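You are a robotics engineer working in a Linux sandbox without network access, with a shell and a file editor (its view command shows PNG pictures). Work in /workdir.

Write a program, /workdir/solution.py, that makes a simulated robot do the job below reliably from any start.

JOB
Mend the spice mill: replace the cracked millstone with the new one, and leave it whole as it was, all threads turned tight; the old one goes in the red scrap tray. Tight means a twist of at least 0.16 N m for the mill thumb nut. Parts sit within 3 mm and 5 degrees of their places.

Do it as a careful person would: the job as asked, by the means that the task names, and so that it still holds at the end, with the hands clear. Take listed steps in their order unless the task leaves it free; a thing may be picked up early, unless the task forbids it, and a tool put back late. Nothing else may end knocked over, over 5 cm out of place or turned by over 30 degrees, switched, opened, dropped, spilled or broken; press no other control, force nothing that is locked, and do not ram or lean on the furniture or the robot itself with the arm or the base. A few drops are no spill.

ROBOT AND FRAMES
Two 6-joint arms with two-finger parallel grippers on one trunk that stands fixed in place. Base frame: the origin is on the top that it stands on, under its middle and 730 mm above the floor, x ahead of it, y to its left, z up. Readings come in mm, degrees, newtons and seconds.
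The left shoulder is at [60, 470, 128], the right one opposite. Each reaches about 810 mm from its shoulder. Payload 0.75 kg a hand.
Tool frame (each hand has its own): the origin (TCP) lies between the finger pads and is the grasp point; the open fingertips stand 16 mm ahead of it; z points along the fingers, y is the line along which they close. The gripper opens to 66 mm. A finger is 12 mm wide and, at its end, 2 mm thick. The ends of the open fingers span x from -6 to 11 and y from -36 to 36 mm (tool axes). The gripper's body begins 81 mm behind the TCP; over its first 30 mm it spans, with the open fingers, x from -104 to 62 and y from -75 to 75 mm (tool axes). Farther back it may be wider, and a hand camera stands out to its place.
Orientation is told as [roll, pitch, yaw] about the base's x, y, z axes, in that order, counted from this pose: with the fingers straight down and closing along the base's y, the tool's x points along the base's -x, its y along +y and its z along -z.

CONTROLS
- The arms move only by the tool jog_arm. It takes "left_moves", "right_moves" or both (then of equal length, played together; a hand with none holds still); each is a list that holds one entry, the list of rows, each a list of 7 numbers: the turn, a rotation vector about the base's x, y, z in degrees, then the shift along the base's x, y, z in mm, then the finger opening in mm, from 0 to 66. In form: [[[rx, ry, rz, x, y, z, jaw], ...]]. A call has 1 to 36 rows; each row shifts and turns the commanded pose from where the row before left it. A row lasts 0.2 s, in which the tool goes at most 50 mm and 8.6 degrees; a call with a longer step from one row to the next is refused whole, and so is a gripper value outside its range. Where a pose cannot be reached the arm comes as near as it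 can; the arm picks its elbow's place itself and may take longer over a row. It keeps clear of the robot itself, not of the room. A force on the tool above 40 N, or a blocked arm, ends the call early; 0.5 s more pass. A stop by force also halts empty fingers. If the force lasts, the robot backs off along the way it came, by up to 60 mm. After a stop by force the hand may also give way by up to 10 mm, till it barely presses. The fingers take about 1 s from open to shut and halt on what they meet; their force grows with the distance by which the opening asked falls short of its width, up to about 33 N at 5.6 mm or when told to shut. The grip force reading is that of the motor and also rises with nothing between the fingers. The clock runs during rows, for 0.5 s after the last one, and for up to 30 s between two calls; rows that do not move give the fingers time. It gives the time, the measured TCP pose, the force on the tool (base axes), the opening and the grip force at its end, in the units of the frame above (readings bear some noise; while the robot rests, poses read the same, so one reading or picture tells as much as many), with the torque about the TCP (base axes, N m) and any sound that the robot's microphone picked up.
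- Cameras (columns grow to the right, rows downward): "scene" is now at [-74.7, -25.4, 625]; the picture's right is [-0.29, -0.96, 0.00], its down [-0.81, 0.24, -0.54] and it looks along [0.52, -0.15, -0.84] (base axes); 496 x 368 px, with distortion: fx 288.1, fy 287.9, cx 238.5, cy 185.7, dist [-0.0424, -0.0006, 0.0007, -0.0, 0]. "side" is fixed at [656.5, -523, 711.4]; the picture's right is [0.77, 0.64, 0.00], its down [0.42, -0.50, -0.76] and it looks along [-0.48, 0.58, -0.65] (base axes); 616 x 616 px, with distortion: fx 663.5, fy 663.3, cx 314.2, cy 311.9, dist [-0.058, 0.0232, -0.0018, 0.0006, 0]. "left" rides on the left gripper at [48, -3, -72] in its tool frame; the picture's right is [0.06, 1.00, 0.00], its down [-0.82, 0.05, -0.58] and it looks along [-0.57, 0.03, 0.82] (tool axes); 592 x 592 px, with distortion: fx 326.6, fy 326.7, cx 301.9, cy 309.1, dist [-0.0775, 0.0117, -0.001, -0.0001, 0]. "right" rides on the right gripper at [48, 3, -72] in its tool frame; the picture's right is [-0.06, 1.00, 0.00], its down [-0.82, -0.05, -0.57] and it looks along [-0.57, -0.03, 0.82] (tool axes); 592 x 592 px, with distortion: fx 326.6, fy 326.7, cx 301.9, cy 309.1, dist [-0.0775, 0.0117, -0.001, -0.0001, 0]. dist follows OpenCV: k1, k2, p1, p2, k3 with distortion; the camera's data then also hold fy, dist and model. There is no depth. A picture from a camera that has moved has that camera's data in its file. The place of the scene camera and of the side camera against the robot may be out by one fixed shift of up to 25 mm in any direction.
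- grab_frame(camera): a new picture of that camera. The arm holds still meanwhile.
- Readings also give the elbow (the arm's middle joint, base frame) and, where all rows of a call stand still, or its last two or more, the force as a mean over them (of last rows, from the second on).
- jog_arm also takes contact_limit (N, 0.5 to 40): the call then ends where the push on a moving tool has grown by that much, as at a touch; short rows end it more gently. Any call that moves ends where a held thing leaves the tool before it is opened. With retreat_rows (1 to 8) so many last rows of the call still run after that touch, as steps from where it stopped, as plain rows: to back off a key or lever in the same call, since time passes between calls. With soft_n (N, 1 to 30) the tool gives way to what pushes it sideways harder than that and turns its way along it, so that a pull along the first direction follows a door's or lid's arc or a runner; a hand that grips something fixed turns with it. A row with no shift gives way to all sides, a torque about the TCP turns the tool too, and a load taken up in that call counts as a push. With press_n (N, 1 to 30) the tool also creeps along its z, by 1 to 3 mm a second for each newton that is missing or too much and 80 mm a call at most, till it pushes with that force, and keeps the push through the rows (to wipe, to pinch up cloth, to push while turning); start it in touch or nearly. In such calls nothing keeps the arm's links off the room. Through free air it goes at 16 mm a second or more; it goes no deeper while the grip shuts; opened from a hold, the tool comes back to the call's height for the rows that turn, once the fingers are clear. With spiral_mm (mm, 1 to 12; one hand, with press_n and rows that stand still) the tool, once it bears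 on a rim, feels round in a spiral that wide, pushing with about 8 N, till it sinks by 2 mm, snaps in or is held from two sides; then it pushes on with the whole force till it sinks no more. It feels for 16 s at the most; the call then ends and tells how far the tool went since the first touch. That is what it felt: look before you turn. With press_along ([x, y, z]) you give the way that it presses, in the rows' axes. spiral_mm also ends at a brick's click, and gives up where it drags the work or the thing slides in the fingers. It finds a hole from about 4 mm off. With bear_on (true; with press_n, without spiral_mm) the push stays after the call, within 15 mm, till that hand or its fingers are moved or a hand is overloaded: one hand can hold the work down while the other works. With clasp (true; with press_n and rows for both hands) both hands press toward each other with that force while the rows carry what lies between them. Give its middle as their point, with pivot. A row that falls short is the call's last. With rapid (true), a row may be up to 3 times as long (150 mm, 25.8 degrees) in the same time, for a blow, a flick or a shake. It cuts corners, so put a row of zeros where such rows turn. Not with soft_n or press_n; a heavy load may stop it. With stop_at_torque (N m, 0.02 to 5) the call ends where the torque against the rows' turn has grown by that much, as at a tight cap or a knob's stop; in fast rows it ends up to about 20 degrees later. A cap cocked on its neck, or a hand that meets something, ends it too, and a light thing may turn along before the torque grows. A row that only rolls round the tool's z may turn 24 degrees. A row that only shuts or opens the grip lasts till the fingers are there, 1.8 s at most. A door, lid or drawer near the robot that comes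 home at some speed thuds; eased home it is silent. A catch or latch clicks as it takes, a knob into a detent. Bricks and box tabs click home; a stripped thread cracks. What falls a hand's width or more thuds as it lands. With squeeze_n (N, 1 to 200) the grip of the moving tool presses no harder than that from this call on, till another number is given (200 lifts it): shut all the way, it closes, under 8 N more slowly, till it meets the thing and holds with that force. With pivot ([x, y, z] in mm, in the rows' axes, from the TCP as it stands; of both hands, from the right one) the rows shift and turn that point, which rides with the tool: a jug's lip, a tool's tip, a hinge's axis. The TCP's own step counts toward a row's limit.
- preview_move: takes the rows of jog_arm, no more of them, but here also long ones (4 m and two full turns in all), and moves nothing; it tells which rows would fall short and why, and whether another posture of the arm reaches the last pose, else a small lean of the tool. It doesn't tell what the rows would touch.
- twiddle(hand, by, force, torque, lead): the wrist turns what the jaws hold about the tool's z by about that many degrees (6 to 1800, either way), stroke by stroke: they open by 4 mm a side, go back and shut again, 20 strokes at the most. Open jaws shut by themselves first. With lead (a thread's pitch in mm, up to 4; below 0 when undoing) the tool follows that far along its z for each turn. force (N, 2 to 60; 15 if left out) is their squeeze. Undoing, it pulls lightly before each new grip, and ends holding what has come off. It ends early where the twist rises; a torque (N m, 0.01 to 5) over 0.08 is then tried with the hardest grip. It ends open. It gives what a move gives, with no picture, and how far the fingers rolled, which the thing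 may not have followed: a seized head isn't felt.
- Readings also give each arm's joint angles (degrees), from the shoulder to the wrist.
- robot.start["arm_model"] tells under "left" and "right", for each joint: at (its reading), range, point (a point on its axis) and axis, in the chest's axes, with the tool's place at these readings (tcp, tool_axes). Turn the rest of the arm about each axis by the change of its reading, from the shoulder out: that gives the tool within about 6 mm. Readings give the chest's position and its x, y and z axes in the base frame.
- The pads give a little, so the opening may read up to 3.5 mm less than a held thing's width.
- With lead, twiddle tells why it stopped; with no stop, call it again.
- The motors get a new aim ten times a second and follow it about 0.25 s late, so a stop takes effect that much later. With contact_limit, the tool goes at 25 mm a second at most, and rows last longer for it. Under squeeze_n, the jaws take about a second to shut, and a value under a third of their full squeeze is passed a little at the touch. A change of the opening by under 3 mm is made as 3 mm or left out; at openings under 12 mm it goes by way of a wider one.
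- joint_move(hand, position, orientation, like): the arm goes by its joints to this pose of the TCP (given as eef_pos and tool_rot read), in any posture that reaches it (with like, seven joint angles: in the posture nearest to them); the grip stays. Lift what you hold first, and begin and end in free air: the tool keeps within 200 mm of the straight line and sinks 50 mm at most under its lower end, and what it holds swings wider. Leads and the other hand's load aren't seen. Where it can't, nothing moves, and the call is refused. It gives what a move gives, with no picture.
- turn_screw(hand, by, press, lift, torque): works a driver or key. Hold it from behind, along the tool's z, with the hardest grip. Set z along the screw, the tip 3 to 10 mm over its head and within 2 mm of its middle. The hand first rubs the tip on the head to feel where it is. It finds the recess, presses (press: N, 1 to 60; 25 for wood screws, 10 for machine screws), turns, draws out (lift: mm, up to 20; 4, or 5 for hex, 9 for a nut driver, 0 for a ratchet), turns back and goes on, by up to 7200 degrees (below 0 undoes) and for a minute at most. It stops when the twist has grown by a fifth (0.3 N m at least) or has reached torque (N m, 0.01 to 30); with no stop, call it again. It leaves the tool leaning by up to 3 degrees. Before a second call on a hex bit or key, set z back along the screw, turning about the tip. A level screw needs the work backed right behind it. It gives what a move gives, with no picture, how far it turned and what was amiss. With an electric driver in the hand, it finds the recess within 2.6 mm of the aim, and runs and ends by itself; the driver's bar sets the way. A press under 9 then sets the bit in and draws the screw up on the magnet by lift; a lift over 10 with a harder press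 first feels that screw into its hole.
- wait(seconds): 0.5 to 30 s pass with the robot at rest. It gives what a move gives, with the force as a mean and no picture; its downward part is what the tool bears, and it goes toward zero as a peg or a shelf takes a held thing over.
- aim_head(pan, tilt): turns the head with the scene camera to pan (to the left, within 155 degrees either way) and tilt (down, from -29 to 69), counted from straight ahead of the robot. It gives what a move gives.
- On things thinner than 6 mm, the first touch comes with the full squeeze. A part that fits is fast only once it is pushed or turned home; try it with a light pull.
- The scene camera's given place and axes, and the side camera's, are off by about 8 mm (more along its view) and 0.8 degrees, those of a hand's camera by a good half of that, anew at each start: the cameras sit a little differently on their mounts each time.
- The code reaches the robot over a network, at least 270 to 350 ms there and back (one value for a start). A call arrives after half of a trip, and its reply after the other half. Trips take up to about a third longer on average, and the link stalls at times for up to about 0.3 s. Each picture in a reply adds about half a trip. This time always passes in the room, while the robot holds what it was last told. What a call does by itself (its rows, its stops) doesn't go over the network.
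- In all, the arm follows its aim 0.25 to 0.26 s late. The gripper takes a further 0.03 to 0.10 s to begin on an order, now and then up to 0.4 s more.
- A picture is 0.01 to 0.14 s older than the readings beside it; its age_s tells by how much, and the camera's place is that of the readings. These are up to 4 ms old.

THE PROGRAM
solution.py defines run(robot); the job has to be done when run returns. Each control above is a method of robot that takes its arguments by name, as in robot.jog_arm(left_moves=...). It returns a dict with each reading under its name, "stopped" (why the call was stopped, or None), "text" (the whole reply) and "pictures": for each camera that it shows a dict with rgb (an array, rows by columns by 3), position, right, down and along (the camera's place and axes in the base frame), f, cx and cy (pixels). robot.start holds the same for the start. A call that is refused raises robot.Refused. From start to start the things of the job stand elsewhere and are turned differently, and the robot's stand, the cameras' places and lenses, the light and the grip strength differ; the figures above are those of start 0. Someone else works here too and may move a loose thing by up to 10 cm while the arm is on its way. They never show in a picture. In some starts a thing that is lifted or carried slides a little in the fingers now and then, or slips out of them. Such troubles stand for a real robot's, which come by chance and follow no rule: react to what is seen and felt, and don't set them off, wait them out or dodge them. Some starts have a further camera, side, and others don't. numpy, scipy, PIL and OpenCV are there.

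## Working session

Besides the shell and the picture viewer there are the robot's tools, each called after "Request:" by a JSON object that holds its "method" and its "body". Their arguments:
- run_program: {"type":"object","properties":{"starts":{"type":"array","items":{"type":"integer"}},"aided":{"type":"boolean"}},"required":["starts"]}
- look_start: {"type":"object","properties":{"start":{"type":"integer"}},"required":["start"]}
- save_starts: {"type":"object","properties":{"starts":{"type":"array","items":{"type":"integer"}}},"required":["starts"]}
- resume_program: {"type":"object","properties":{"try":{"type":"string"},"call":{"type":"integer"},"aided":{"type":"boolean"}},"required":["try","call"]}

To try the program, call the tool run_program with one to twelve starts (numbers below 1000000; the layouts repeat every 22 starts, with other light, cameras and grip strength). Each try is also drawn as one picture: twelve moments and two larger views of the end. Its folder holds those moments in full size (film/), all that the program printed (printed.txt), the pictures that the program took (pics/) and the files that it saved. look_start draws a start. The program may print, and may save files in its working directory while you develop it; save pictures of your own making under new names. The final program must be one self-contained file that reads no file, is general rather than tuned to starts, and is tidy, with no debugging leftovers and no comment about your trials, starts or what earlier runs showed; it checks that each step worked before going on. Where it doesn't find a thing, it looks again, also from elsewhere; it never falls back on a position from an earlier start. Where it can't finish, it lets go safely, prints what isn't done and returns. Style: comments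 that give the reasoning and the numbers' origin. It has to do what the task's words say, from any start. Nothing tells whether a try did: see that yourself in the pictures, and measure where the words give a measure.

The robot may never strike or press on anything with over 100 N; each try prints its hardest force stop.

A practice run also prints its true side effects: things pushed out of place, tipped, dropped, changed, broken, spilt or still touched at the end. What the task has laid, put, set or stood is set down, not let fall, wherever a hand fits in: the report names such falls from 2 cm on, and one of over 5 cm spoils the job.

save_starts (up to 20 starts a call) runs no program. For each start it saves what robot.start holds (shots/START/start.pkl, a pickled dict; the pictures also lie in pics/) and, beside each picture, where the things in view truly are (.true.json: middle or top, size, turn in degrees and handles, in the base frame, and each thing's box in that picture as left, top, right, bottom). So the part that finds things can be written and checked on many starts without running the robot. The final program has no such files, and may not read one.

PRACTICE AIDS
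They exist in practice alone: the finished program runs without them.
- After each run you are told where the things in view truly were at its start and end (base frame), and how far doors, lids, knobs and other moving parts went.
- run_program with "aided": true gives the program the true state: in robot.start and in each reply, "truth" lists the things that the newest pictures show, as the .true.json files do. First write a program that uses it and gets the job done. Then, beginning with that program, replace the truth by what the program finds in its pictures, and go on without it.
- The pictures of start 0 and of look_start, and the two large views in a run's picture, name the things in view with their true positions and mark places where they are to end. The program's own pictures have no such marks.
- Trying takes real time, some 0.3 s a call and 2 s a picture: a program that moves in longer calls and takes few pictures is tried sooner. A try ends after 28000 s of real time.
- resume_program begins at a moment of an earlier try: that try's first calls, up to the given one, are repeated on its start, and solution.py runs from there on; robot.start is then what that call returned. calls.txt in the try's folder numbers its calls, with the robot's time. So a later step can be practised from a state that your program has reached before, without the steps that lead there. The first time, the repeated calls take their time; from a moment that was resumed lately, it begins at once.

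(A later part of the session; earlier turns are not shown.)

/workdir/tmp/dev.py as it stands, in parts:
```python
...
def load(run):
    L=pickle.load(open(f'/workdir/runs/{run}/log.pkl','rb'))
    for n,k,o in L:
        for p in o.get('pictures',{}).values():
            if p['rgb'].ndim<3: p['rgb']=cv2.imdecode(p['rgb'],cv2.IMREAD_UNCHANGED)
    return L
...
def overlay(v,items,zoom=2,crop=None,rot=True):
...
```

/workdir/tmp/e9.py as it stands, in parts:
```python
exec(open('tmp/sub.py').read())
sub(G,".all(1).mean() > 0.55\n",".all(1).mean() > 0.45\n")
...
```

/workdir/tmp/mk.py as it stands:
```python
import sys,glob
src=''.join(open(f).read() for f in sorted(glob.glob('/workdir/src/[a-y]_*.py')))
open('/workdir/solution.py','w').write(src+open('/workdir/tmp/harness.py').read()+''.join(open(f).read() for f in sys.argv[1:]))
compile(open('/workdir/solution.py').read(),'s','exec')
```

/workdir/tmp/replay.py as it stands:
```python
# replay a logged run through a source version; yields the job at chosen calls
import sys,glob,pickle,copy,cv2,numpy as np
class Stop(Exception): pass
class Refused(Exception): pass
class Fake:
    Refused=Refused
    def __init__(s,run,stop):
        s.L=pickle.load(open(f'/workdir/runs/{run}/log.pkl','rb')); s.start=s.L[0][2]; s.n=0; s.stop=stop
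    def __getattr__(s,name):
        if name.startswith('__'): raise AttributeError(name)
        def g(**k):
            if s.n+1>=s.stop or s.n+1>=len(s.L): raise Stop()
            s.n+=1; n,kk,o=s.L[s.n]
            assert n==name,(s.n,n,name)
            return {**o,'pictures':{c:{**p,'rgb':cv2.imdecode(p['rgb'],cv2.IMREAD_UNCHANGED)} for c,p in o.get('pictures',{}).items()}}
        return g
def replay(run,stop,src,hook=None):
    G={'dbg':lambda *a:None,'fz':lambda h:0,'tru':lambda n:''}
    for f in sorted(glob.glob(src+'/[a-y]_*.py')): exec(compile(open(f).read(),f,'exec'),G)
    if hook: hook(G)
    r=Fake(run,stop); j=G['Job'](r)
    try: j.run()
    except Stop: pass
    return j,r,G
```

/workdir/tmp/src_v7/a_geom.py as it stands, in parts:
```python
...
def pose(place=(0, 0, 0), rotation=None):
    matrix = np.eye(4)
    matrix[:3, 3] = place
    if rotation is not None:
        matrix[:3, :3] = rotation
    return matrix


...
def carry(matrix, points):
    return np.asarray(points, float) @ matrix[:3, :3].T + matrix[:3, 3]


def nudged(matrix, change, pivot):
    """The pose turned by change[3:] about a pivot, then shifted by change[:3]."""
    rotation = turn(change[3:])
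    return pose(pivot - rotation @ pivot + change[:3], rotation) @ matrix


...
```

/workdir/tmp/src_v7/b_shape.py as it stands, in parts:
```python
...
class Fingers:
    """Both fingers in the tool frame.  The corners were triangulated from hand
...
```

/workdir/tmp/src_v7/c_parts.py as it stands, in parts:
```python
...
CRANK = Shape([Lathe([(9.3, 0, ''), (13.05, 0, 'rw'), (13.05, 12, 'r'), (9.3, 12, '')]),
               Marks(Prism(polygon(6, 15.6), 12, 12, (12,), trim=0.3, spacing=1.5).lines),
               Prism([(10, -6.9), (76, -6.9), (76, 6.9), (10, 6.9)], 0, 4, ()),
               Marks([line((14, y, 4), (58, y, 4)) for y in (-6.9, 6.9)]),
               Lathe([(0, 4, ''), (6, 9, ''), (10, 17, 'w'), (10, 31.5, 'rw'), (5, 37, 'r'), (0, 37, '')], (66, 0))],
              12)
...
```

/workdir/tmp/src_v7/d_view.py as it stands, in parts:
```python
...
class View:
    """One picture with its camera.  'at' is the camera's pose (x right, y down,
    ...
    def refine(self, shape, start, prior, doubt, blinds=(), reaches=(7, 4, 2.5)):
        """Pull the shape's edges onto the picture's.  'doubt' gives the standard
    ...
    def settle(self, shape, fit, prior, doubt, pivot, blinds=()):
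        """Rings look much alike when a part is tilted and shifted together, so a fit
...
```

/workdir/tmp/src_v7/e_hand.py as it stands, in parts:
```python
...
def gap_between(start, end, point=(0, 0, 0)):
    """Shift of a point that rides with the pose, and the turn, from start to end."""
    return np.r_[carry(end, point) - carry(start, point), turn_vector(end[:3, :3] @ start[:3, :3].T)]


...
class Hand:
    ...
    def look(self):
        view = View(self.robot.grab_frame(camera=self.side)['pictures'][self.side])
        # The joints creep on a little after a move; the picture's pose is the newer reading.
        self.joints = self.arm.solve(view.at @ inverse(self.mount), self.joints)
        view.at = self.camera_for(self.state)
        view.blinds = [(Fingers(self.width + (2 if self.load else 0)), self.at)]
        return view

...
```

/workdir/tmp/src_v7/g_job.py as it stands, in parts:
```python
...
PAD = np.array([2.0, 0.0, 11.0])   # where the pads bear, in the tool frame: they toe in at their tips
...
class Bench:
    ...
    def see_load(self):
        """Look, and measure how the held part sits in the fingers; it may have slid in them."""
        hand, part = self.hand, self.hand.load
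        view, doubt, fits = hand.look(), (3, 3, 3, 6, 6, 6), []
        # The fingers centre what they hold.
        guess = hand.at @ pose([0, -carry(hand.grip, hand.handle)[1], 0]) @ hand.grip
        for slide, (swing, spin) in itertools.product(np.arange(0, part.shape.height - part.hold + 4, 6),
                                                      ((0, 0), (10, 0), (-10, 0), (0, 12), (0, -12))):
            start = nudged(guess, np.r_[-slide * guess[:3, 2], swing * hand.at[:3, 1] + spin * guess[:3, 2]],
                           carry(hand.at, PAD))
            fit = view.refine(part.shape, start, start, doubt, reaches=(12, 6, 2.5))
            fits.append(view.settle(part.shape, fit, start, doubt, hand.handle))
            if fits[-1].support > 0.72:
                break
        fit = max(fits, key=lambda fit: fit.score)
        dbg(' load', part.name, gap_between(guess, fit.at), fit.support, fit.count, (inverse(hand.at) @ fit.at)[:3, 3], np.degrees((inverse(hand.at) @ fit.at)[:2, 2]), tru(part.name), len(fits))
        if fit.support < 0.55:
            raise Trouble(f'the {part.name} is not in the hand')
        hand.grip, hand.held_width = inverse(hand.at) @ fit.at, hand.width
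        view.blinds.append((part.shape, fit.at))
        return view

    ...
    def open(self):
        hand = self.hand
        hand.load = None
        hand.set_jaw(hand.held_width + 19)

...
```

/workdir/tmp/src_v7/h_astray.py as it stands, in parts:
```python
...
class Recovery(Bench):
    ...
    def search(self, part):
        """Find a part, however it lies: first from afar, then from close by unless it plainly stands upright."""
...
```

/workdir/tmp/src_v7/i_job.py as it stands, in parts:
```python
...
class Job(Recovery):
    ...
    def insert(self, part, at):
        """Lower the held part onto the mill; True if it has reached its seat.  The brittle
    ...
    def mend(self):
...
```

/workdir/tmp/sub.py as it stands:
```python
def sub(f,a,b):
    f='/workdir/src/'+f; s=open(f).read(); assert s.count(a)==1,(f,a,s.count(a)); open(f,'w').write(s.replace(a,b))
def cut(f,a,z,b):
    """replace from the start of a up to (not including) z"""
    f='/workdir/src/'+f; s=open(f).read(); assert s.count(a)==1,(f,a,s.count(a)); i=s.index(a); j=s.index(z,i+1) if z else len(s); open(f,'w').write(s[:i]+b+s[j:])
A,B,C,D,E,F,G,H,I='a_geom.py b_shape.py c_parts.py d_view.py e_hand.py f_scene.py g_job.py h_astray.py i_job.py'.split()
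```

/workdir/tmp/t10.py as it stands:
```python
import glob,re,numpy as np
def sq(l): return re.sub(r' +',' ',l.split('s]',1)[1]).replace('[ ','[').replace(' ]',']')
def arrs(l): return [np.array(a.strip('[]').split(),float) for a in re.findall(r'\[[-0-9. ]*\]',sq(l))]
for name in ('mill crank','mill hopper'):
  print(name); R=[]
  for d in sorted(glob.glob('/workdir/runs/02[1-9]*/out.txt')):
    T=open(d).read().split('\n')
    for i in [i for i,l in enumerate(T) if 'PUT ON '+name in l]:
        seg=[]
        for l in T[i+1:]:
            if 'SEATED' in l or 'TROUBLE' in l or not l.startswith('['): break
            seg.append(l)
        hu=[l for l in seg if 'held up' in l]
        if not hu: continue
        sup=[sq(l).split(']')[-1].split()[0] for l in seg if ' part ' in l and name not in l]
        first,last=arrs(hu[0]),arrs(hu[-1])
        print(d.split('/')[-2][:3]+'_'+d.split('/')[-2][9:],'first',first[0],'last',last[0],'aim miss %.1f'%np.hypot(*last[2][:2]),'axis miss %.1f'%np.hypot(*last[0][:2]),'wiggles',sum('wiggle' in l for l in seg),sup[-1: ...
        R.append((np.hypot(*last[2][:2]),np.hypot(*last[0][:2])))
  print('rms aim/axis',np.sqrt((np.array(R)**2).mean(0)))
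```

View /workdir/tmp/m.png

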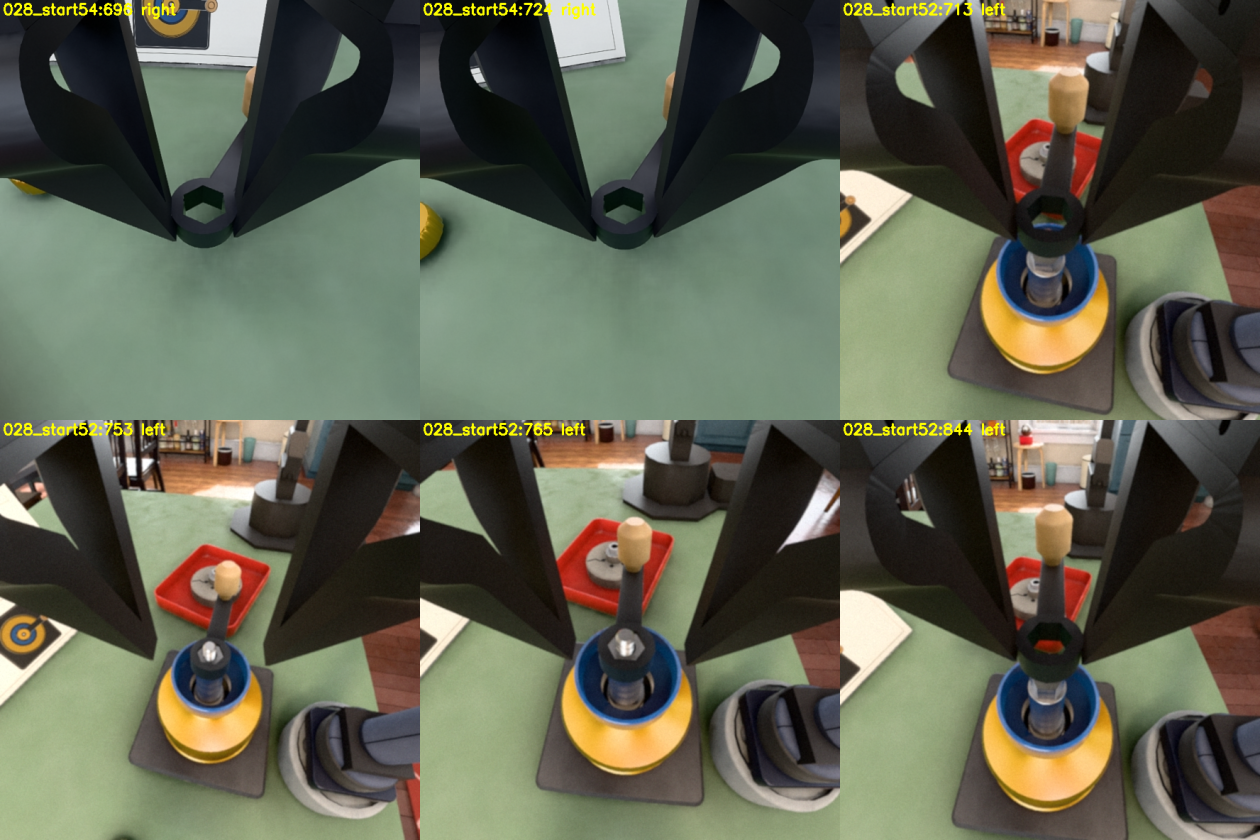

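```bash
cd /workdir; sed -i "s/sup=\[sq(l).split('\]')\[-1\].split()\[0\] for/sup=[sq(l).split(']')[2].split()[0] for/" tmp/t10.py; python3 tmp/t10.py | cut -c1-140 | head -110
```

```text
mill crank
021_0 first [  0.6   0.6 139.3] last [  0.6   0.6 139.3] aim miss 0.4 axis miss 0.8 wiggles 0 ['0.84']
021_1 first [ -0.6  -0.  138.8] last [ -0.6  -0.  138.8] aim miss 0.4 axis miss 0.6 wiggles 0 ['0.83']
021_11 first [  3.4   1.5 150.1] last [  0.5  -0.6 139.3] aim miss 0.9 axis miss 0.8 wiggles 8 ['0.84']
021_12 first [ -0.6   1.4 139.1] last [ -0.6   1.4 139.1] aim miss 0.3 axis miss 1.5 wiggles 0 ['0.8']
021_14 first [-2.000e-01 -1.000e-01  1.392e+02] last [-2.000e-01 -1.000e-01  1.392e+02] aim miss 0.4 axis miss 0.2 wiggles 0 ['0.87']
021_2 first [  0.9   0.2 139.4] last [  0.9   0.2 139.4] aim miss 0.6 axis miss 0.9 wiggles 0 ['0.89']
021_3 first [ -0.5   1.  153.3] last [ -1.1   1.6 138.9] aim miss 1.8 axis miss 1.9 wiggles 5 ['0.87']
021_7 first [  0.7   0.4 139.3] last [  0.7   0.4 139.3] aim miss 0.8 axis miss 0.8 wiggles 0 ['0.78']
021_9 first [ -0.    0.3 139.1] last [ -0.    0.3 139.1] aim miss 0.2 axis miss 0.3 wiggles 0 ['0.87']
025_13 first [  1.3   0.  138.9] last [  1.3   0.  138.9] aim miss 0.3 axis miss 1.3 wiggles 0 ['0.8']
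025_15 first [  0.6  -0.7 139. ] last [  0.6  -0.7 139. ] aim miss 0.0 axis miss 0.9 wiggles 0 ['0.77']
025_16 first [  0.8  -0.4 139.1] last [  0.8  -0.4 139.1] aim miss 0.8 axis miss 0.9 wiggles 0 ['0.81']
025_17 first [  1.9   2.5 150.1] last [1.000e-01 6.000e-01 1.395e+02] aim miss 0.9 axis miss 0.6 wiggles 3 ['0.78']
025_18 first [  0.3  -1.4 139.8] last [  0.3  -1.4 139.8] aim miss 0.2 axis miss 1.4 wiggles 0 ['0.85']
025_3 first [ -0.    1.6 138.9] last [ -0.    1.6 138.9] aim miss 1.6 axis miss 1.6 wiggles 0 ['0.75']
025_8 first [  0.6  -0.5 138.6] last [  0.6  -0.5 138.6] aim miss 0.4 axis miss 0.8 wiggles 0 ['0.88']
027_34 first [ -0.9  -2.6 150.5] last [  1.4  -1.5 140.5] aim miss 1.6 axis miss 2.1 wiggles 5 ['0.83']
027_35 first [  0.5   0.3 139.7] last [  0.5   0.3 139.7] aim miss 0.9 axis miss 0.6 wiggles 0 ['0.84']
027_36 first [ -0.5  -1.6 150.2] last [ -0.8   0.4 139.1] aim miss 0.9 axis miss 0.9 wiggles 1 ['0.77']
027_37 first [  1.3   0.2 138.6] last [  1.3   0.2 138.6] aim miss 0.8 axis miss 1.3 wiggles 0 ['0.82']
027_38 first [ 1.000e-01 -4.000e-01  1.389e+02] last [ 1.000e-01 -4.000e-01  1.389e+02] aim miss 0.4 axis miss 0.4 wiggles 0 ['0.84']
027_40 first [  0.9   0.4 138.6] last [  0.9   0.4 138.6] aim miss 0.9 axis miss 1.0 wiggles 0 ['0.83']
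027_41 first [  0.3   1.8 139.9] last [  0.3   1.8 139.9] aim miss 0.2 axis miss 1.8 wiggles 0 ['0.86']
027_42 first [  0.7   0.6 139.6] last [  0.7   0.6 139.6] aim miss 0.1 axis miss 0.9 wiggles 0 ['0.78']
027_43 first [  0.7  -0.  149.5] last [  0.5  -0.6 139.4] aim miss 0.6 axis miss 0.8 wiggles 1 ['0.82']
027_44 first [  0.2   0.9 138.1] last [  0.2   0.9 138.1] aim miss 1.0 axis miss 0.9 wiggles 0 ['0.76']
027_45 first [  0.4   0.3 139.2] last [  0.4   0.3 139.2] aim miss 0.4 axis miss 0.5 wiggles 0 ['0.88']
028_46 first [ -0.4  -0.2 139.6] last [ -0.4  -0.2 139.6] aim miss 0.4 axis miss 0.4 wiggles 0 ['0.9']
028_47 first [  0.4  -0.7 139.2] last [  0.4  -0.7 139.2] aim miss 0.0 axis miss 0.8 wiggles 0 ['0.85']
028_48 first [ -1.4  -0.6 139.8] last [ -1.4  -0.6 139.8] aim miss 0.7 axis miss 1.5 wiggles 0 ['0.9']
028_49 first [  0.7   1.  138.9] last [  0.7   1.  138.9] aim miss 0.7 axis miss 1.2 wiggles 0 ['0.81']
028_50 first [ -1.9  -0.3 139.3] last [ -1.9  -0.3 139.3] aim miss 0.6 axis miss 1.9 wiggles 0 ['0.83']
028_51 first [ -0.    1.4 139. ] last [ -0.    1.4 139. ] aim miss 1.0 axis miss 1.4 wiggles 0 ['0.81']
028_52 first [ 2.500e+00 -1.000e-01  1.499e+02] last [ -1.5  -0.7 138.4] aim miss 2.4 axis miss 1.7 wiggles 4 ['0.67']
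028_52 first [  3.1   0.6 151.7] last [ -1.1   0.  137.2] aim miss 1.0 axis miss 1.1 wiggles 11 ['0.79']
028_53 first [  0.4  -0.3 138.6] last [  0.4  -0.3 138.6] aim miss 0.6 axis miss 0.5 wiggles 0 ['0.82']
028_54 first [  1.   -1.  139.1] last [  1.   -1.  139.1] aim miss 0.5 axis miss 1.4 wiggles 0 ['0.92']
028_55 first [  0.2   0.8 139.2] last [  0.2   0.8 139.2] aim miss 0.7 axis miss 0.8 wiggles 0 ['0.82']
028_56 first [  0.2   0.5 139.3] last [  0.2   0.5 139.3] aim miss 0.6 axis miss 0.5 wiggles 0 ['0.8']
028_57 first [-1.000e-01  1.000e-01  1.394e+02] last [-1.000e-01  1.000e-01  1.394e+02] aim miss 1.1 axis miss 0.1 wiggles 0 ['0.75']
rms aim/axis [0.86313383 1.11769853]
mill hopper
021_0 first [ 0.1  0.4 91.6] last [ 0.1  0.4 91.6] aim miss 0.7 axis miss 0.4 wiggles 0 ['0.85']
021_1 first [ 0.1 -0.8 91.7] last [ 0.1 -0.8 91.7] aim miss 1.0 axis miss 0.8 wiggles 0 ['0.87']
021_11 first [ 0.6  0.3 91.8] last [ 0.6  0.3 91.8] aim miss 0.9 axis miss 0.7 wiggles 0 ['0.92']
021_12 first [ 0.5 -1.1 91.6] last [ 0.5 -1.1 91.6] aim miss 0.8 axis miss 1.2 wiggles 0 ['0.84']
021_14 first [-0.9 -1.6 92. ] last [-0.9 -1.6 92. ] aim miss 1.3 axis miss 1.8 wiggles 0 ['0.88']
021_2 first [-1.5 -0.7 92. ] last [-1.5 -0.7 92. ] aim miss 1.0 axis miss 1.7 wiggles 0 ['0.89']
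021_3 first [ 1.2  0.3 91.8] last [ 1.2  0.3 91.8] aim miss 0.7 axis miss 1.2 wiggles 0 ['0.81']
021_7 first [ 0.2  0.1 91.9] last [ 0.2  0.1 91.9] aim miss 0.7 axis miss 0.2 wiggles 0 ['0.85']
025_13 first [-0.6 -0.5 91.8] last [-0.6 -0.5 91.8] aim miss 0.6 axis miss 0.8 wiggles 0 ['0.93']
025_15 first [ 0.6  1.5 91.6] last [ 0.6  1.5 91.6] aim miss 0.8 axis miss 1.6 wiggles 0 ['0.85']
025_16 first [ 0.1  1.7 91.7] last [ 0.1  1.7 91.7] aim miss 0.6 axis miss 1.7 wiggles 0 ['0.87']
025_17 first [-1.5 -1.3 91.9] last [-1.5 -1.3 91.9] aim miss 0.4 axis miss 2.0 wiggles 0 ['0.87']
025_18 first [-0.9  1.1 92.3] last [-0.9  1.1 92.3] aim miss 0.9 axis miss 1.4 wiggles 0 ['0.88']
025_3 first [ 0.7 -0.9 91.8] last [ 0.7 -0.9 91.8] aim miss 0.4 axis miss 1.1 wiggles 0 ['0.78']
025_8 first [-0.4 -0.8 91.1] last [-0.4 -0.8 91.1] aim miss 0.8 axis miss 0.9 wiggles 0 ['0.89']
027_34 first [ 0.3  0.1 92.2] last [ 0.3  0.1 92.2] aim miss 1.0 axis miss 0.3 wiggles 0 ['0.8']
027_35 first [ 1.  -0.1 91.4] last [ 1.  -0.1 91.4] aim miss 1.1 axis miss 1.0 wiggles 0 ['0.9']
027_36 first [-0.7  1.2 91.4] last [-0.7  1.2 91.4] aim miss 0.8 axis miss 1.4 wiggles 0 ['0.86']
027_37 first [ 0.5 -0.6 91.9] last [ 0.5 -0.6 91.9] aim miss 1.0 axis miss 0.8 wiggles 0 ['0.93']
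027_38 first [-0.8  1.2 91.8] last [-0.8  1.2 91.8] aim miss 0.7 axis miss 1.4 wiggles 0 ['0.83']
027_39 first [-0.9 -0.8 91.7] last [-0.9 -0.8 91.7] aim miss 0.1 axis miss 1.2 wiggles 0 ['0.88']
027_40 first [-0.6  0.6 91.2] last [-0.6  0.6 91.2] aim miss 0.6 axis miss 0.8 wiggles 0 ['0.82']
027_41 first [-0.6 -1.2 92.1] last [-0.6 -1.2 92.1] aim miss 1.0 axis miss 1.3 wiggles 0 ['0.93']
027_42 first [-1.3 -0.3 91.2] last [-1.3 -0.3 91.2] aim miss 0.9 axis miss 1.3 wiggles 0 ['0.84']
027_43 first [-0.7  0.3 91.5] last [-0.7  0.3 91.5] aim miss 0.5 axis miss 0.8 wiggles 0 ['0.88']
027_44 first [-0.4  0.1 91.1] last [-0.4  0.1 91.1] aim miss 0.3 axis miss 0.4 wiggles 0 ['0.83']
027_45 first [-0.2 -0.2 91.9] last [-0.2 -0.2 91.9] aim miss 0.6 axis miss 0.3 wiggles 0 ['0.98']
028_46 first [-1.5  0.9 92.3] last [-1.5  0.9 92.3] aim miss 0.7 axis miss 1.7 wiggles 0 ['0.87']
028_47 first [-0.6  0.8 91.8] last [-0.6  0.8 91.8] aim miss 0.4 axis miss 1.0 wiggles 0 ['0.91']
028_48 first [ 0.7  1.1 91.7] last [ 0.7  1.1 91.7] aim miss 1.1 axis miss 1.3 wiggles 0 ['0.91']
028_49 first [-1.2 -0.1 92.1] last [-1.2 -0.1 92.1] aim miss 0.4 axis miss 1.2 wiggles 0 ['0.87']
028_50 first [ 0.8  0.4 91.6] last [ 0.8  0.4 91.6] aim miss 0.8 axis miss 0.9 wiggles 0 ['0.86']
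028_51 first [-0.2 -0.8 92.1] last [-0.2 -0.8 92.1] aim miss 0.6 axis miss 0.8 wiggles 0 ['0.9']
028_52 first [ 0.1  0.8 91.9] last [ 0.1  0.8 91.9] aim miss 0.9 axis miss 0.8 wiggles 0 ['0.81']
028_53 first [-0.6  1.3 93.1] last [-0.6  1.3 93.1] aim miss 1.2 axis miss 1.4 wiggles 0 ['0.92']
028_54 first [-2.4  1.4 92.4] last [-2.4  1.4 92.4] aim miss 1.1 axis miss 2.8 wiggles 0 ['0.9']
028_55 first [ 0.5  0.6 93.4] last [ 0.5  0.6 93.4] aim miss 0.5 axis miss 0.8 wiggles 0 ['0.89']
028_56 first [ 1.2 -1.7 94.5] last [ 1.2 -1.7 94.5] aim miss 0.5 axis miss 2.1 wiggles 0 ['0.85']
028_57 first [ 0.3  0.7 92.1] last [ 0.3  0.7 92.1] aim miss 0.7 axis miss 0.8 wiggles 0 ['0.83']
rms aim/axis [0.79146084 1.25616429]
```

```bash
cd /workdir; cat tmp/smoke.py | head -40; for r in runs/02[5-8]_*; do grep -E "easiest|close mill crank| load mill crank" $r/out.txt | grep -A1 -B1 "close mill crank" | sed 's/  */ /g' | awk -v r=$r '/easiest/{s=$5} /close/{w=$(NF-1)} /load/{print r, "side",s,"width",w,$0; s="-"}' | cut -c6-135; done | grep -v "side -" | grep -v "side  " | head -50
```

```text
import sys,os,pickle; sys.path.insert(0,'/workdir/tmp')
from replay import Fake,Stop
G={}; exec(compile(open('/workdir/solution.py').read(),'s','exec'),G)
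os.makedirs('/tmp/smoke',exist_ok=True); os.chdir('/tmp/smoke')
r=Fake(sys.argv[1],int(sys.argv[2])); G['run'](r); print('reached',r.n)
025_start13 side array([[ width 26.0 [935 1748s] load mill crank [0.1 0. 0.4 0.1 0.1 0. ] 0.88 173 [ 2.1 -0. 18.6] [-0.1 -0.4] T[2
025_start13 side (60, width 18.6 [975 1834s] load mill crank [ 0.7 0.8 0.5 0.5 -2.6 -1.1] 0.93 165 [ 44.8 -48.7 32.4] [0. 0.4] T[2
025_start15 side array([[ width 26.2 [862 1450s] load mill crank [-0.2 -0.3 0.5 -0.1 0.2 -0.5] 0.9 172 [ 1.6 -0.1 18. ] [-0.1 -0.1
025_start16 side array([[ width 26.1 [741 1218s] load mill crank [ 0.3 0.2 0.5 -0.1 0.2 -0.4] 0.89 175 [ 1.1 -0.1 18.5] [-0.2 -0.1
025_start16 side (180, width 18.7 [797 1369s] load mill crank [-0.4 0.8 -0.3 -0.6 0.9 0.8] 0.75 59 [-22.3 66.2 6.6] [53.2 -1.4] T[
025_start16 side (180, width 18.7 [856 1477s] load mill crank [-0.3 0.2 1. -1. 0.4 0.4] 0.73 63 [-22. 66.1 4.4] [57.3 -0.6] T[239,
025_start16 side (0, width 18.7 [910 1587s] load mill crank [-0.4 -0.5 -0.3 -1.4 3.6 0.5] 0.76 125 [ 21.5 -66.5 24.5] [-43.9 0.4] 
025_start17 side array([[ width 25.8 [888 1586s] load mill crank [-0.1 -0.1 0. -0.1 -0. -0.5] 0.94 172 [ 0.8 0. 18.3] [0.2 0.1] T[
025_start3 side array([[ width 26.0 [772 1323s] load mill crank [-0.2 -0.6 -0.1 0.2 0.2 0.3] 0.88 173 [ 1.5 0. 18.7] [-0.2 0.2] T[
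027_start35 side 0 width 26.0 [686 1172s] load mill crank [ 0.1 -0.1 0.4 0.2 -0.1 0.2] 0.89 172 [ 2.4 -0.1 19.1] [0.1 0. ] 1
027_start36 side 0 width 26.0 [690 1172s] load mill crank [-0.2 -0.2 0.3 0.2 -0. -0.3] 0.88 171 [ 2.3 -0.1 18.4] [-0.4 -0.2] 1
027_start37 side 0 width 26.1 [685 1176s] load mill crank [ 0.2 -0. 0.5 0.1 0.2 -1. ] 0.89 173 [ 1.6 -0.1 18.5] [-0.1 -0.4] 1
027_start38 side 0 width 26.1 [688 1151s] load mill crank [-0.1 -0.2 0.4 -0.1 -0.1 -0.3] 0.86 174 [ 1. -0. 18.6] [-0.1 -0.2] 1
027_start40 side 0 width 26.2 [668 1125s] load mill crank [0. 0.3 0.7 0.3 0.1 0.6] 0.86 172 [ 1. -0.1 17.8] [0.4 0. ] 1
027_start41 side 15 width 25.1 [689 1196s] load mill crank [ -0.6 -0.5 -0. 3.8 -2.8 -13.3] 0.76 87 [ 1.4 -0.1 19.2] [-5.1 0.3] 1
027_start44 side 0 width 26.0 [673 1150s] load mill crank [ 0.1 -0.3 0.4 -0.2 -0.1 0.3] 0.85 173 [ 2.8 0.1 19.1] [-0.3 -0.1] 1
027_start44 side (0, width 18.6 [712 1232s] load mill crank [ 0. -0.1 -0.1 0.2 0.7 -0.1] 0.82 85 [25. 66. 20.7] [-46.7 -0.2] 1
027_start44 side 0 width 26.0 [756 1320s] load mill crank [-0.1 -0.3 0.3 -0.4 0.1 -0.8] 0.82 173 [ 2.1 0. 18.2] [-0.2 0.3] 1
027_start45 side 0 width 26.2 [668 1071s] load mill crank [ 0.1 -0.5 -0.1 -0. 0. 0.4] 0.91 171 [ 0.7 0.1 18.9] [ 0.2 -0.1] 1
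028_start47 side 0 width 26.0 [683 1145s] load mill crank [ 0.1 -0.4 0.1 -0.1 -0.1 0.3] 0.9 172 [ 2.3 0. 18.7] [-0. 0.] 1
028_start49 side 0 width 26.1 [671 1114s] load mill crank [-0.1 0.3 0.1 -0.4 -0. -0.1] 0.97 172 [ 1.2 0. 19.2] [-0.2 -0.4] 1
028_start51 side 0 width 26.2 [660 1078s] load mill crank [ 0.1 -0.1 0.4 0. 0.1 0.5] 0.88 173 [ 0.8 -0.1 18.3] [ 0.3 -0.4] 1
028_start52 side 0 width 26.0 [700 1219s] load mill crank [ 0.4 -0.4 0.8 -0.2 -0.1 -3.3] 0.83 172 [ 0.7 0.1 17.7] [ 0.1 -0. ] 1
028_start53 side (40, width 18.7 [749 1271s] load mill crank [-0.2 0.5 0.1 0.2 0.2 -0.4] 0.9 123 [66.1 15.4 34.2] [-0.4 0.3] 1
028_start53 side 10 width 25.9 [792 1338s] load mill crank [-0.3 -0.4 0.7 0.2 0.8 0.4] 0.9 171 [ 2.5 -0. 19.2] [-0.4 -0.9] 1
028_start54 side 15 width 25.1 [696 1163s] load mill crank [ 2.8 1.1 0.4 -1.4 0.7 -7.7] 0.5 123 [-1.7 -0.3 18. ] [-1.4 0.8] 10
028_start54 side 15 width 25.1 [724 1227s] load mill crank [ 2.6 -0.2 -0.2 -1.4 3.1 -16. ] 0.9 93 [-1.2 -0.2 18.4] [-3.2 0.8] 2
028_start55 side 0 width 26.0 [666 1121s] load mill crank [-0.4 -0.6 -0.4 -0.1 0.5 0.2] 0.88 172 [ 3. 0. 19.6] [-0.1 -0.2] 1
028_start56 side 0 width 26.0 [679 1098s] load mill crank [ 0.1 0. 0.1 -0.2 -0.3 -0.1] 0.9 174 [ 1.5 -0.1 18.7] [-0.1 0.5] 1
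028_start57 side 0 width 26.2 [733 1228s] load mill crank [ 0.1 -0.3 0.9 0.3 -0.2 -0.1] 0.93 173 [ 1.8 -0.2 17.3] [ 0.5 -0.2] 1
```

```bash
cd /workdir; python3 - <<'EOF'
exec(open('tmp/sub.py').read())
sub(G,"""        for slide, (swing, spin) in itertools.product(np.arange(0, part.shape.height - part.hold + 4, 6),
                                                      ((0, 0), (10, 0), (-10, 0), (0, 12), (0, -12))):
""","""        # It may have swung about the pads, and as they close on the crank's hub it may turn by up to 20 degrees.
        turns = [(0, 0), (10, 0), (-10, 0)] + [(0, spin) for spin in (12, -12, 20, -20) if part.period]
        for slide, (swing, spin) in itertools.product(np.arange(0, part.shape.height - part.hold + 4, 6), turns):
""")
EOF
python3 tmp/mk.py; cat tmp/replay.py | head -40; cd tmp; time python3 smoke.py 028_start54 698 2>&1 | tail -3; tail -8 /tmp/smoke/out.txt | cut -c1-170
```

```text
# replay a logged run through a source version; yields the job at chosen calls
import sys,glob,pickle,copy,cv2,numpy as np
class Stop(Exception): pass
class Refused(Exception): pass
class Fake:
    Refused=Refused
    def __init__(s,run,stop):
        s.L=pickle.load(open(f'/workdir/runs/{run}/log.pkl','rb')); s.start=s.L[0][2]; s.n=0; s.stop=stop
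    def __getattr__(s,name):
        if name.startswith('__'): raise AttributeError(name)
        def g(**k):
            if s.n+1>=s.stop or s.n+1>=len(s.L): raise Stop()
            s.n+=1; n,kk,o=s.L[s.n]
            assert n==name,(s.n,n,name)
            return {**o,'pictures':{c:{**p,'rgb':cv2.imdecode(p['rgb'],cv2.IMREAD_UNCHANGED)} for c,p in o.get('pictures',{}).items()}}
        return g
def replay(run,stop,src,hook=None):
    G={'dbg':lambda *a:None,'fz':lambda h:0,'tru':lambda n:''}
    for f in sorted(glob.glob(src+'/[a-y]_*.py')): exec(compile(open(f).read(),f,'exec'),G)
    if hook: hook(G)
    r=Fake(run,stop); j=G['Job'](r)
    try: j.run()
    except Stop: pass
    return j,r,G
AssertionError: (697, 'grab_frame', 'jog_arm')

reached 697
  File "s", line 805, in play
  File "s", line 2177, in g
  File "/workdir/tmp/replay.py", line 14, in g
    assert n==name,(s.n,n,name)
           ^^^^^^^
AssertionError: (697, 'grab_frame', 'jog_arm')

[696 1163s] WALL 123.97 in calls 0.84 cpu 124.63
real	2m4.816s
user	2m1.954s
sys	0m2.886s
```

```bash
cd /workdir; grep -E "^\[696" /tmp/smoke/out.txt | cut -c1-170; python3 - <<'EOF'
import glob,re
# how often 'lower' ended on the count of pushes with no force, by what it was doing
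def sq(l): return re.sub(r' +',' ',l.split('s]',1)[1]).replace('[ ','[').replace(' ]',']')
for d in sorted(glob.glob('/workdir/runs/02[78]*/out.txt')):
    T=[l for l in open(d).read().split('\n') if l.startswith('[') and 's]' in l]; what=''
    for i,l in enumerate(T):
        if re.search('PUT ON|SET DOWN|LAY',l): what=sq(l)[:24]
        if i>4 and all(' again' in x for x in T[i-3:i+1]) and ' again' not in T[i+1] and ' lower' not in T[i+1]:
            print(d.split('/')[-2][:3]+'_'+d.split('/')[-2][9:],l.split()[0],what,'|',[re.findall(r'\[[^\]]*\]',sq(x))[1].strip('[]').split()[2] for x in T[i-4:i+1]],'hang',[sq(x).split()[-1] for x in T[i-4:i+1]],sq(l).split()[1])
EOF
```

```text
[696 1163s]  load mill crank [  2.9   1.4   2.3  12.2 -17.  -20.6] 0.62 85 [-1.9 -0.  16.1] [20.2  0.4]  14
[696 1163s] PUT ON mill crank
[696 1163s] Traceback (most recent call last):
[696 1163s] WALL 123.97 in calls 0.84 cpu 124.63
027_34 [718  PUT ON mill crank | ['4', '5', '6', '5', '-2'] hang ['11.54', '10.19', '8.93', '8.05', '11.13'] 147.5
027_34 [750  PUT ON mill crank | ['4', '6', '3', '-6', '-5'] hang ['10.47', '9.13', '8.55', '11.21', '11.1'] 137.47
027_35 [367  SET DOWN cracked millst | ['2', '4', '3', '4', '4'] hang ['13.44', '10.85', '9.55', '8.29', '7.13'] 5.89
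027_36 [657  PUT ON mill hopper | ['3', '3', '2', '6', '8'] hang ['13.95', '12.47', '10.98', '9.51', '8.14'] 87.89
027_39 [506  PUT ON drive sleeve | ['1', '0', '-1', '-2', '-1'] hang ['6.35', '7.67', '11.33', '11.62', '11.89'] 142.0
027_41 [762  PUT ON mill thumb nut | ['9', '10', '4', '7', '10'] hang ['3.62', '2.38', '2.08', '1.43', '0.78'] 156.84
027_42 [755  PUT ON mill thumb nut | ['5', '6', '6', '-3', '-4'] hang ['8.5', '7.26', '5.59', '8.4', '8.42'] 158.0
027_43 [732  PUT ON mill crank | ['12', '13', '10', '5', '5'] hang ['2.77', '0.97', '0.35', '3.47', '3.47'] 135.32
027_43 [787  PUT ON mill thumb nut | ['12', '12', '14', '11', '12'] hang ['1.54', '0.15', '-1.31', '-1.83', '-2.43'] 155.99
028_48 [735  PUT ON mill crank | ['6', '3', '-2', '-1', '-2'] hang ['8.87', '8.18', '11.41', '11.22', '11.12'] 135.3
028_48 [786  PUT ON mill thumb nut | ['6', '0', '-1', '-3', '-1'] hang ['8.13', '7.47', '10.57', '10.47', '10.36'] 156.5
028_52 [725  PUT ON mill crank | ['5', '2', '0', '-1', '-1'] hang ['12.18', '11.52', '14.67', '14.49', '14.4'] 146.0
028_52 [794  PUT ON mill crank | ['-3', '-3', '-1', '-2', '-2'] hang ['16.7', '16.59', '16.49', '16.38', '16.28'] 149.0
028_52 [822  PUT ON mill crank | ['3', '4', '5', '5', '-3'] hang ['16.09', '14.4', '13.41', '12.8', '15.55'] 146.0
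028_53 [509  PUT ON drive sleeve | ['5', '6', '6', '8', '8'] hang ['2.93', '1.76', '0.62', '-0.74', '-2.05'] 135.0
028_53 [533  PUT ON drive sleeve | ['9', '11', '13', '6', '7'] hang ['-1.14', '-2.91', '-4.58', '-1.53', '-1.65'] 80.67
028_55 [745  PUT ON mill thumb nut | ['7', '3', '4', '7', '12'] hang ['7.15', '0.89', '-1.09', '-3.13', '-5.02'] 156.5
028_56 [757  PUT ON mill thumb nut | ['6', '7', '5', '-3', '-3'] hang ['8.26', '6.49', '5.99', '8.98', '8.89'] 156.5
028_57 [370  SET DOWN cracked millst | ['1', '3', '6', '5', '6'] hang ['11.83', '10.24', '8.83', '6.08', '4.61'] 0.5
028_57 [491  PUT ON drive sleeve | ['4', '3', '3', '5', '-1'] hang ['10.6', '9.06', '8.14', '7.67', '10.87'] 149.0
028_57 [519  PUT ON drive sleeve | ['2', '5', '1', '4', '2'] hang ['9.35', '7.69', '7.0', '6.96', '9.93'] 148.72
028_57 [553  PUT ON drive sleeve | ['4', '5', '-4', '-4', '2'] hang ['11.18', '9.73', '10.81', '11.06', '3.4'] 149.0
028_57 [568  PUT ON drive sleeve | ['5', '3', '8', '0', '-2'] hang ['11.25', '9.46', '7.68', '7.9', '6.74'] 95.5
028_57 [577  PUT ON drive sleeve | ['-4', '-2', '-3', '-2', '-2'] hang ['17.6', '17.4', '17.1', '17.0', '16.8'] 82.89
028_57 [758  PUT ON mill crank | ['2', '8', '4', '8', '9'] hang ['2.84', '1.52', '0.04', '-1.37', '-2.68'] 136.8
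028_57 [812  PUT ON mill thumb nut | ['4', '5', '0', '1', '-1'] hang ['10.46', '9.17', '8.83', '11.78', '11.78'] 158.0
```

```bash
cd /workdir/tmp; cat > t11.py <<'EOF'
import sys,glob,pickle; sys.path.insert(0,'/workdir/tmp')
from replay import Fake,Stop
G={'dbg':lambda *a:None,'fz':lambda h:0,'tru':lambda n:''}
for f in sorted(glob.glob('/workdir/tmp/src_v7/[a-y]_*.py')): exec(compile(open(f).read(),f,'exec'),G)
class Halt(BaseException): pass
run,calls=sys.argv[1],[int(x) for x in sys.argv[2].split(',')]
r=Fake(run,99999); j=G['Job'](r); old=G['Bench'].see_load; out={}
def hook(self):
    if r.n+1 in calls:
        h=self.hand; n=r.n; jj=h.joints; v=h.look(); out[n+1]=dict(pic=r.L[n+1][2]['pictures'][h.side],cam=v.at,at=h.at,grip=h.grip,handle=h.handle,width=h.width); r.n=n; h.joints=jj
        if n+1==calls[-1]: raise Halt()
    return old(self)
G['Bench'].see_load=hook
try: j.mend()
except Halt: pass
pickle.dump(out,open(f'load_{run}.pkl','wb')); print(out.keys())
EOF
(python3 t11.py 028_start54 696,724 | tail -1) ; cat > t12.py <<'EOF'
from dev import *
D=pickle.load(open('load_028_start54.pkl','rb')); ims=[]
for n,d in D.items():
    p=dict(d['pic']); p['rgb']=cv2.imdecode(p['rgb'],cv2.IMREAD_UNCHANGED); v=View(p); v.at=d['cam']; v.blinds=[(Fingers(d['width']+2),d['at'])]
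    guess=d['at']@pose([0,-carry(d['grip'],d['handle'])[1],0])@d['grip']; doubt=(3,3,3,6,6,6)
    for spin in (0,-6,-12,-15,-18,-21,-24,-28):
      for piv in ('pad','hub'):
        start=nudged(guess,np.r_[0,0,0,spin*guess[:3,2]],carry(d['at'],PAD) if piv=='pad' else guess[:3,3])
        f=v.refine(CRANK,start,start,doubt,reaches=(12,6,2.5)); g=v.settle(CRANK,f,start,doubt,d['handle'])
        print(n,spin,piv,gap_between(guess,f.at),round(f.support,2),'->',gap_between(guess,g.at),round(g.support,2),round(g.score,2),g.count)
      if spin in(-18,): ims.append(overlay(v,[(CRANK,start)],2,60)); ims.append(overlay(v,[(CRANK,g.at)],2,60))
cv2.imwrite('m.png',np.hstack([cv2.resize(i,(400,400))[...,::-1] for i in ims]))
EOF
python3 t12.py
```

```text
dict_keys([696, 724])
696 0 pad [ 1.88 -0.42 -4.29  1.52 -4.43  0.25] 0.29 -> [-0.28 -3.29 -0.45 -6.25 -2.84 -1.22] 0.36 0.24 156
696 0 hub [ 1.88 -0.42 -4.29  1.52 -4.43  0.25] 0.29 -> [-0.28 -3.29 -0.45 -6.25 -2.84 -1.22] 0.36 0.24 156
696 -6 pad [ 2.57 -0.52 -5.42 -2.93 -6.94 -7.06] 0.31 -> [  1.23  -3.06  -3.06 -10.4   -5.95  -9.31] 0.37 0.23 126
696 -6 hub [ 2.25 -0.45 -4.95 -2.41 -6.38 -6.76] 0.3 -> [ 1.1  -2.82 -2.89 -9.45 -5.61 -8.94] 0.37 0.24 127
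696 -12 pad [  3.65   1.46  -7.08   4.09  -8.27 -15.08] 0.41 -> [  0.4    3.35  -2.94  12.96  -0.07 -16.01] 0.48 0.33 89
696 -12 hub [  3.33   1.33  -6.61   3.78  -7.81 -15.09] 0.42 -> [  0.03   2.89  -2.74  10.78   0.35 -15.51] 0.45 0.33 94
696 -15 pad [  4.14   1.52  -7.54   4.16  -9.39 -15.12] 0.4 -> [  1.69   1.06  -4.35   2.32  -6.42 -15.52] 0.46 0.3 100
696 -15 hub [  3.8    1.6   -7.3    4.48  -8.39 -15.02] 0.4 -> [  1.61   1.01  -4.19   2.23  -6.38 -15.54] 0.45 0.3 100
696 -18 pad [  6.05   2.23  -7.44   8.22 -16.5  -18.  ] 0.51 -> [  5.84   2.13  -7.4    7.51 -15.9  -18.09] 0.53 0.27 95
696 -18 hub [  6.04   2.22  -7.43   8.13 -16.45 -18.04] 0.51 -> [  5.86   2.13  -7.44   7.54 -15.91 -18.07] 0.53 0.27 95
696 -21 pad [  2.76   1.42   2.59  14.17 -15.82 -30.38] 0.49 -> [  2.88   1.42   2.31  12.28 -16.99 -20.59] 0.61 0.38 85
696 -21 hub [  2.52   1.3    2.95  12.41 -17.18 -22.05] 0.51 -> [  2.9    1.43   2.25  12.31 -16.88 -20.54] 0.62 0.38 87
696 -24 pad [  5.78   2.49  -7.42  11.31 -13.87 -32.59] 0.36 -> [  6.     2.16  -7.41   7.69 -16.51 -18.19] 0.49 0.26 93
696 -24 hub [  2.79   1.38   2.59  13.97 -16.23 -33.8 ] 0.52 -> [  2.81   1.37   2.54  13.79 -16.32 -33.88] 0.49 0.26 81
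696 -28 pad [  4.95   2.39  -5.66  12.02 -12.55 -35.68] 0.35 -> [  2.68   1.39   2.92  15.31 -15.62 -33.72] 0.5 0.27 80
696 -28 hub [  4.53   2.1   -4.    12.08 -13.54 -36.54] 0.39 -> [  2.72   1.35   2.77  14.52 -15.91 -33.88] 0.5 0.27 80
724 0 pad [ 2.98 -0.14 -0.1   0.21 -2.21 -0.67] 0.26 -> [ 2.66  0.03 -0.38 -0.09  3.6  -1.47] 0.35 0.29 155
724 0 hub [ 2.98 -0.14 -0.1   0.21 -2.21 -0.67] 0.26 -> [ 2.66  0.03 -0.38 -0.09  3.6  -1.47] 0.35 0.29 155
724 -6 pad [  6.23   0.27  -8.27   4.64 -17.54  -9.74] 0.29 -> [  1.79  -0.15  -5.72  -0.03  -5.08 -15.17] 0.45 0.29 100
724 -6 hub [  6.21   0.31  -8.32   4.96 -17.34  -9.6 ] 0.31 -> [  4.31  -0.14  -7.54   1.87 -11.69 -17.29] 0.46 0.24 95
724 -12 pad [  2.18  -0.19  -6.09  -0.61  -5.33 -15.55] 0.37 -> [  0.39   2.48  -2.42   9.2   -3.54 -16.6 ] 0.46 0.34 91
724 -12 hub [  3.56  -0.29  -7.48  -1.44  -5.86 -16.03] 0.37 -> [  1.84  -0.11  -5.72   0.18  -5.31 -15.22] 0.46 0.31 101
724 -15 pad [  1.71  -0.11  -5.6   -0.37  -5.02 -15.39] 0.48 -> [  0.98   2.79  -2.85  11.32  -4.61 -17.03] 0.54 0.35 84
724 -15 hub [  0.89   0.19  -4.4   -0.26  -4.04 -15.5 ] 0.43 -> [  0.74   2.65  -2.7   10.53  -4.08 -16.81] 0.49 0.35 86
724 -18 pad [  1.79  -0.82   1.82  -7.6  -12.65 -21.86] 0.45 -> [  2.84  -0.04   1.8    3.56 -20.48 -21.97] 0.61 0.38 83
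724 -18 hub [  3.52  -0.25  -2.42  -3.34 -11.24 -20.02] 0.37 -> [  2.66  -0.2   -0.25  -1.49   2.94 -16.04] 0.91 0.74 94
724 -21 pad [  2.82   0.03   1.85   3.7  -20.6  -24.57] 0.55 -> [  2.79  -0.08   1.87   3.08 -20.44 -22.08] 0.61 0.38 84
724 -21 hub [  2.83   0.03   1.83   3.69 -20.6  -24.53] 0.55 -> [  2.81  -0.08   1.84   3.13 -20.46 -22.06] 0.62 0.38 84
724 -24 pad [  2.47   0.     2.56   5.7  -19.72 -32.88] 0.52 -> [  2.8   -0.08   1.84   3.12 -20.42 -22.04] 0.61 0.38 85
724 -24 hub [  2.32  -0.01   2.82   4.16 -20.26 -25.13] 0.51 -> [  2.86  -0.16   1.83   2.83 -20.74 -22.12] 0.61 0.38 83
724 -28 pad [  2.45   0.07   2.45   5.09 -20.13 -30.82] 0.54 -> [  2.86  -0.16   1.86   2.56 -20.87 -22.26] 0.63 0.38 84
724 -28 hub [  2.65   0.02   2.07   5.7  -19.77 -36.44] 0.54 -> [  2.65   0.02   2.07   5.7  -19.77 -36.44] 0.54 0.29 79
```

View /workdir/tmp/m.png

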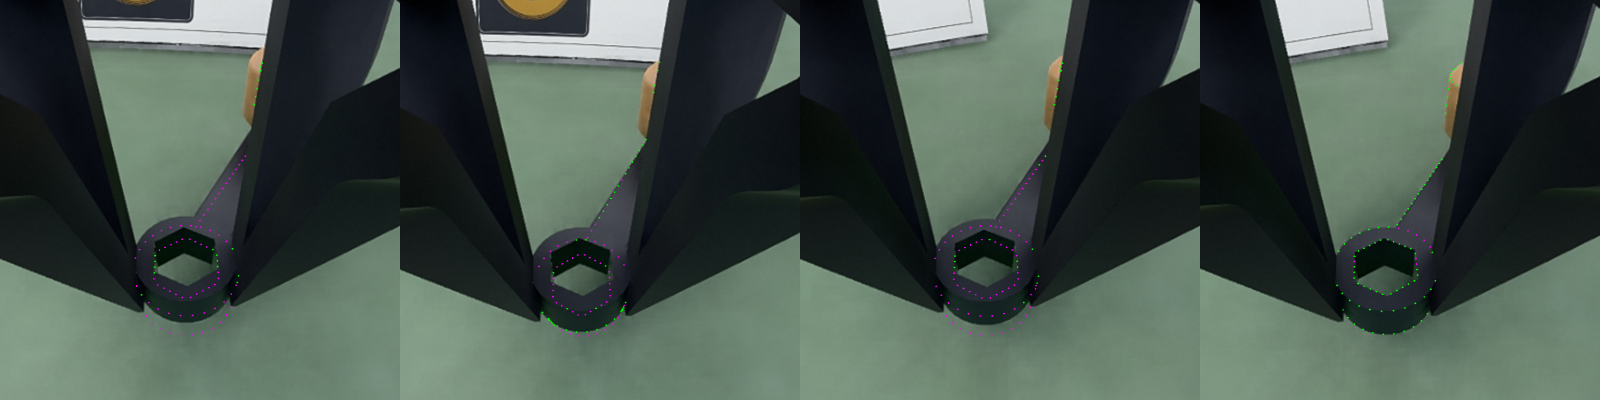

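```bash
cd /workdir; python3 - <<'EOF'
import glob,re
def sq(l): return re.sub(r' +',' ',l.split('s]',1)[1]).replace('[ ','[').replace(' ]',']')
rows=[]
for d in sorted(glob.glob('/workdir/runs/02[1-8]*/out.txt')):
    T=[l for l in open(d).read().split('\n') if l.startswith('[') and 's]' in l]
    for i,l in enumerate(T):
        if 'close mill crank' in l:
            w=float(sq(l).split(']')[1].split()[0])
            nx=[x for x in T[i+1:i+14] if ' load mill crank' in x]
            if nx and w>22:
                a=re.findall(r'\[[^\]]*\]',sq(nx[0])); r=sq(nx[0]).split(']')[1].split()
                if int(r[1])<168 or abs(float(a[0].strip('[]').split()[5]))>3 or w<25.7: rows.append((int(r[1]),d.split('/')[-2],l.split()[0],'width',w,a[0],r[0]))
for r in sorted(rows): print(*r)
EOF
```

```text
78 027_start34 [695 width 25.0 [0.3 0. 1.2 -1.2 -0. 16.6] 0.92
78 027_start41 [126 width 25.1 [0.8 -0.7 -0.2 2.8 -0.8 -15.] 0.9
80 028_start50 [673 width 25.2 [0.5 0.5 -0. -2.3 2.4 16.5] 0.91
82 028_start48 [704 width 25.3 [0.8 1.5 -0.7 -2.1 2.7 16.4] 0.95
87 027_start41 [684 width 25.1 [-0.6 -0.5 -0. 3.8 -2.8 -13.3] 0.76
87 028_start48 [120 width 25.3 [0.5 0.5 -0.3 -2.5 0.3 14.3] 0.9
91 021_start11 [151 width 22.7 [0.2 0.1 -1. 1.1 -2.5 -5.4] 0.87
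91 028_start50 [119 width 25.2 [1. 1.3 0. -1.1 -0.3 14.5] 0.9
93 028_start54 [719 width 25.1 [2.6 -0.2 -0.2 -1.4 3.1 -16.] 0.9
94 022_start31 [107 width 25.1 [-0.8 0.8 -0.1 -0.3 3.9 -15.1] 0.89
94 022_start32 [114 width 22.8 [-0.6 0.1 -0.3 -2.1 2.5 -10.5] 0.87
94 028_start54 [123 width 25.1 [-0.7 0.5 -0.2 -1.3 3.9 -15.7] 0.93
95 028_start46 [123 width 22.5 [-0.2 0.4 -0. 0.9 2. 4.8] 0.92
96 027_start42 [125 width 22.8 [-0.2 -0.1 -0.6 -0.9 1.4 4.9] 0.82
97 022_start28 [103 width 23.5 [0.2 0.2 -0.6 -1.4 -0.8 12.1] 0.96
97 025_start19 [132 width 22.6 [-0.4 1. -0.1 3.2 -1.4 -9.5] 0.85
98 022_start24 [112 width 22.7 [-0.3 -0.1 -0.4 1. 0.8 -0.2] 0.84
98 028_start46 [670 width 22.8 [-0.1 -0.7 0.4 0. 0.1 6.3] 0.95
99 021_start2 [125 width 22.6 [-0.2 0.1 -0.2 0.7 2.3 8.8] 0.94
99 024_start2 [343 width 22.6 [-0.3 0.2 -0.4 0.8 2.3 0.1] 0.92
99 025_start10 [120 width 22.6 [-0.2 -0.6 -0.1 -1.3 3.1 -10.1] 0.88
99 027_start42 [679 width 22.8 [0. -0.1 -0.1 0.7 0.1 5.9] 0.92
105 025_start8 [664 width 22.5 [0.9 0. 0.8 -0.8 0. -5.8] 0.9
106 025_start8 [120 width 22.7 [-0.5 -0.2 -0.2 -0.9 2.5 -5.7] 0.91
108 022_start30 [118 width 22.7 [-0.2 -0.6 -0.5 -0.5 2.5 -5.5] 0.86
123 028_start54 [691 width 25.1 [2.8 1.1 0.4 -1.4 0.7 -7.7] 0.5
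172 028_start52 [695 width 26.0 [0.4 -0.4 0.8 -0.2 -0.1 -3.3] 0.83
173 028_start53 [125 width 25.6 [-0.2 -0.2 -1. -0.1 0.6 -1.] 0.91
```

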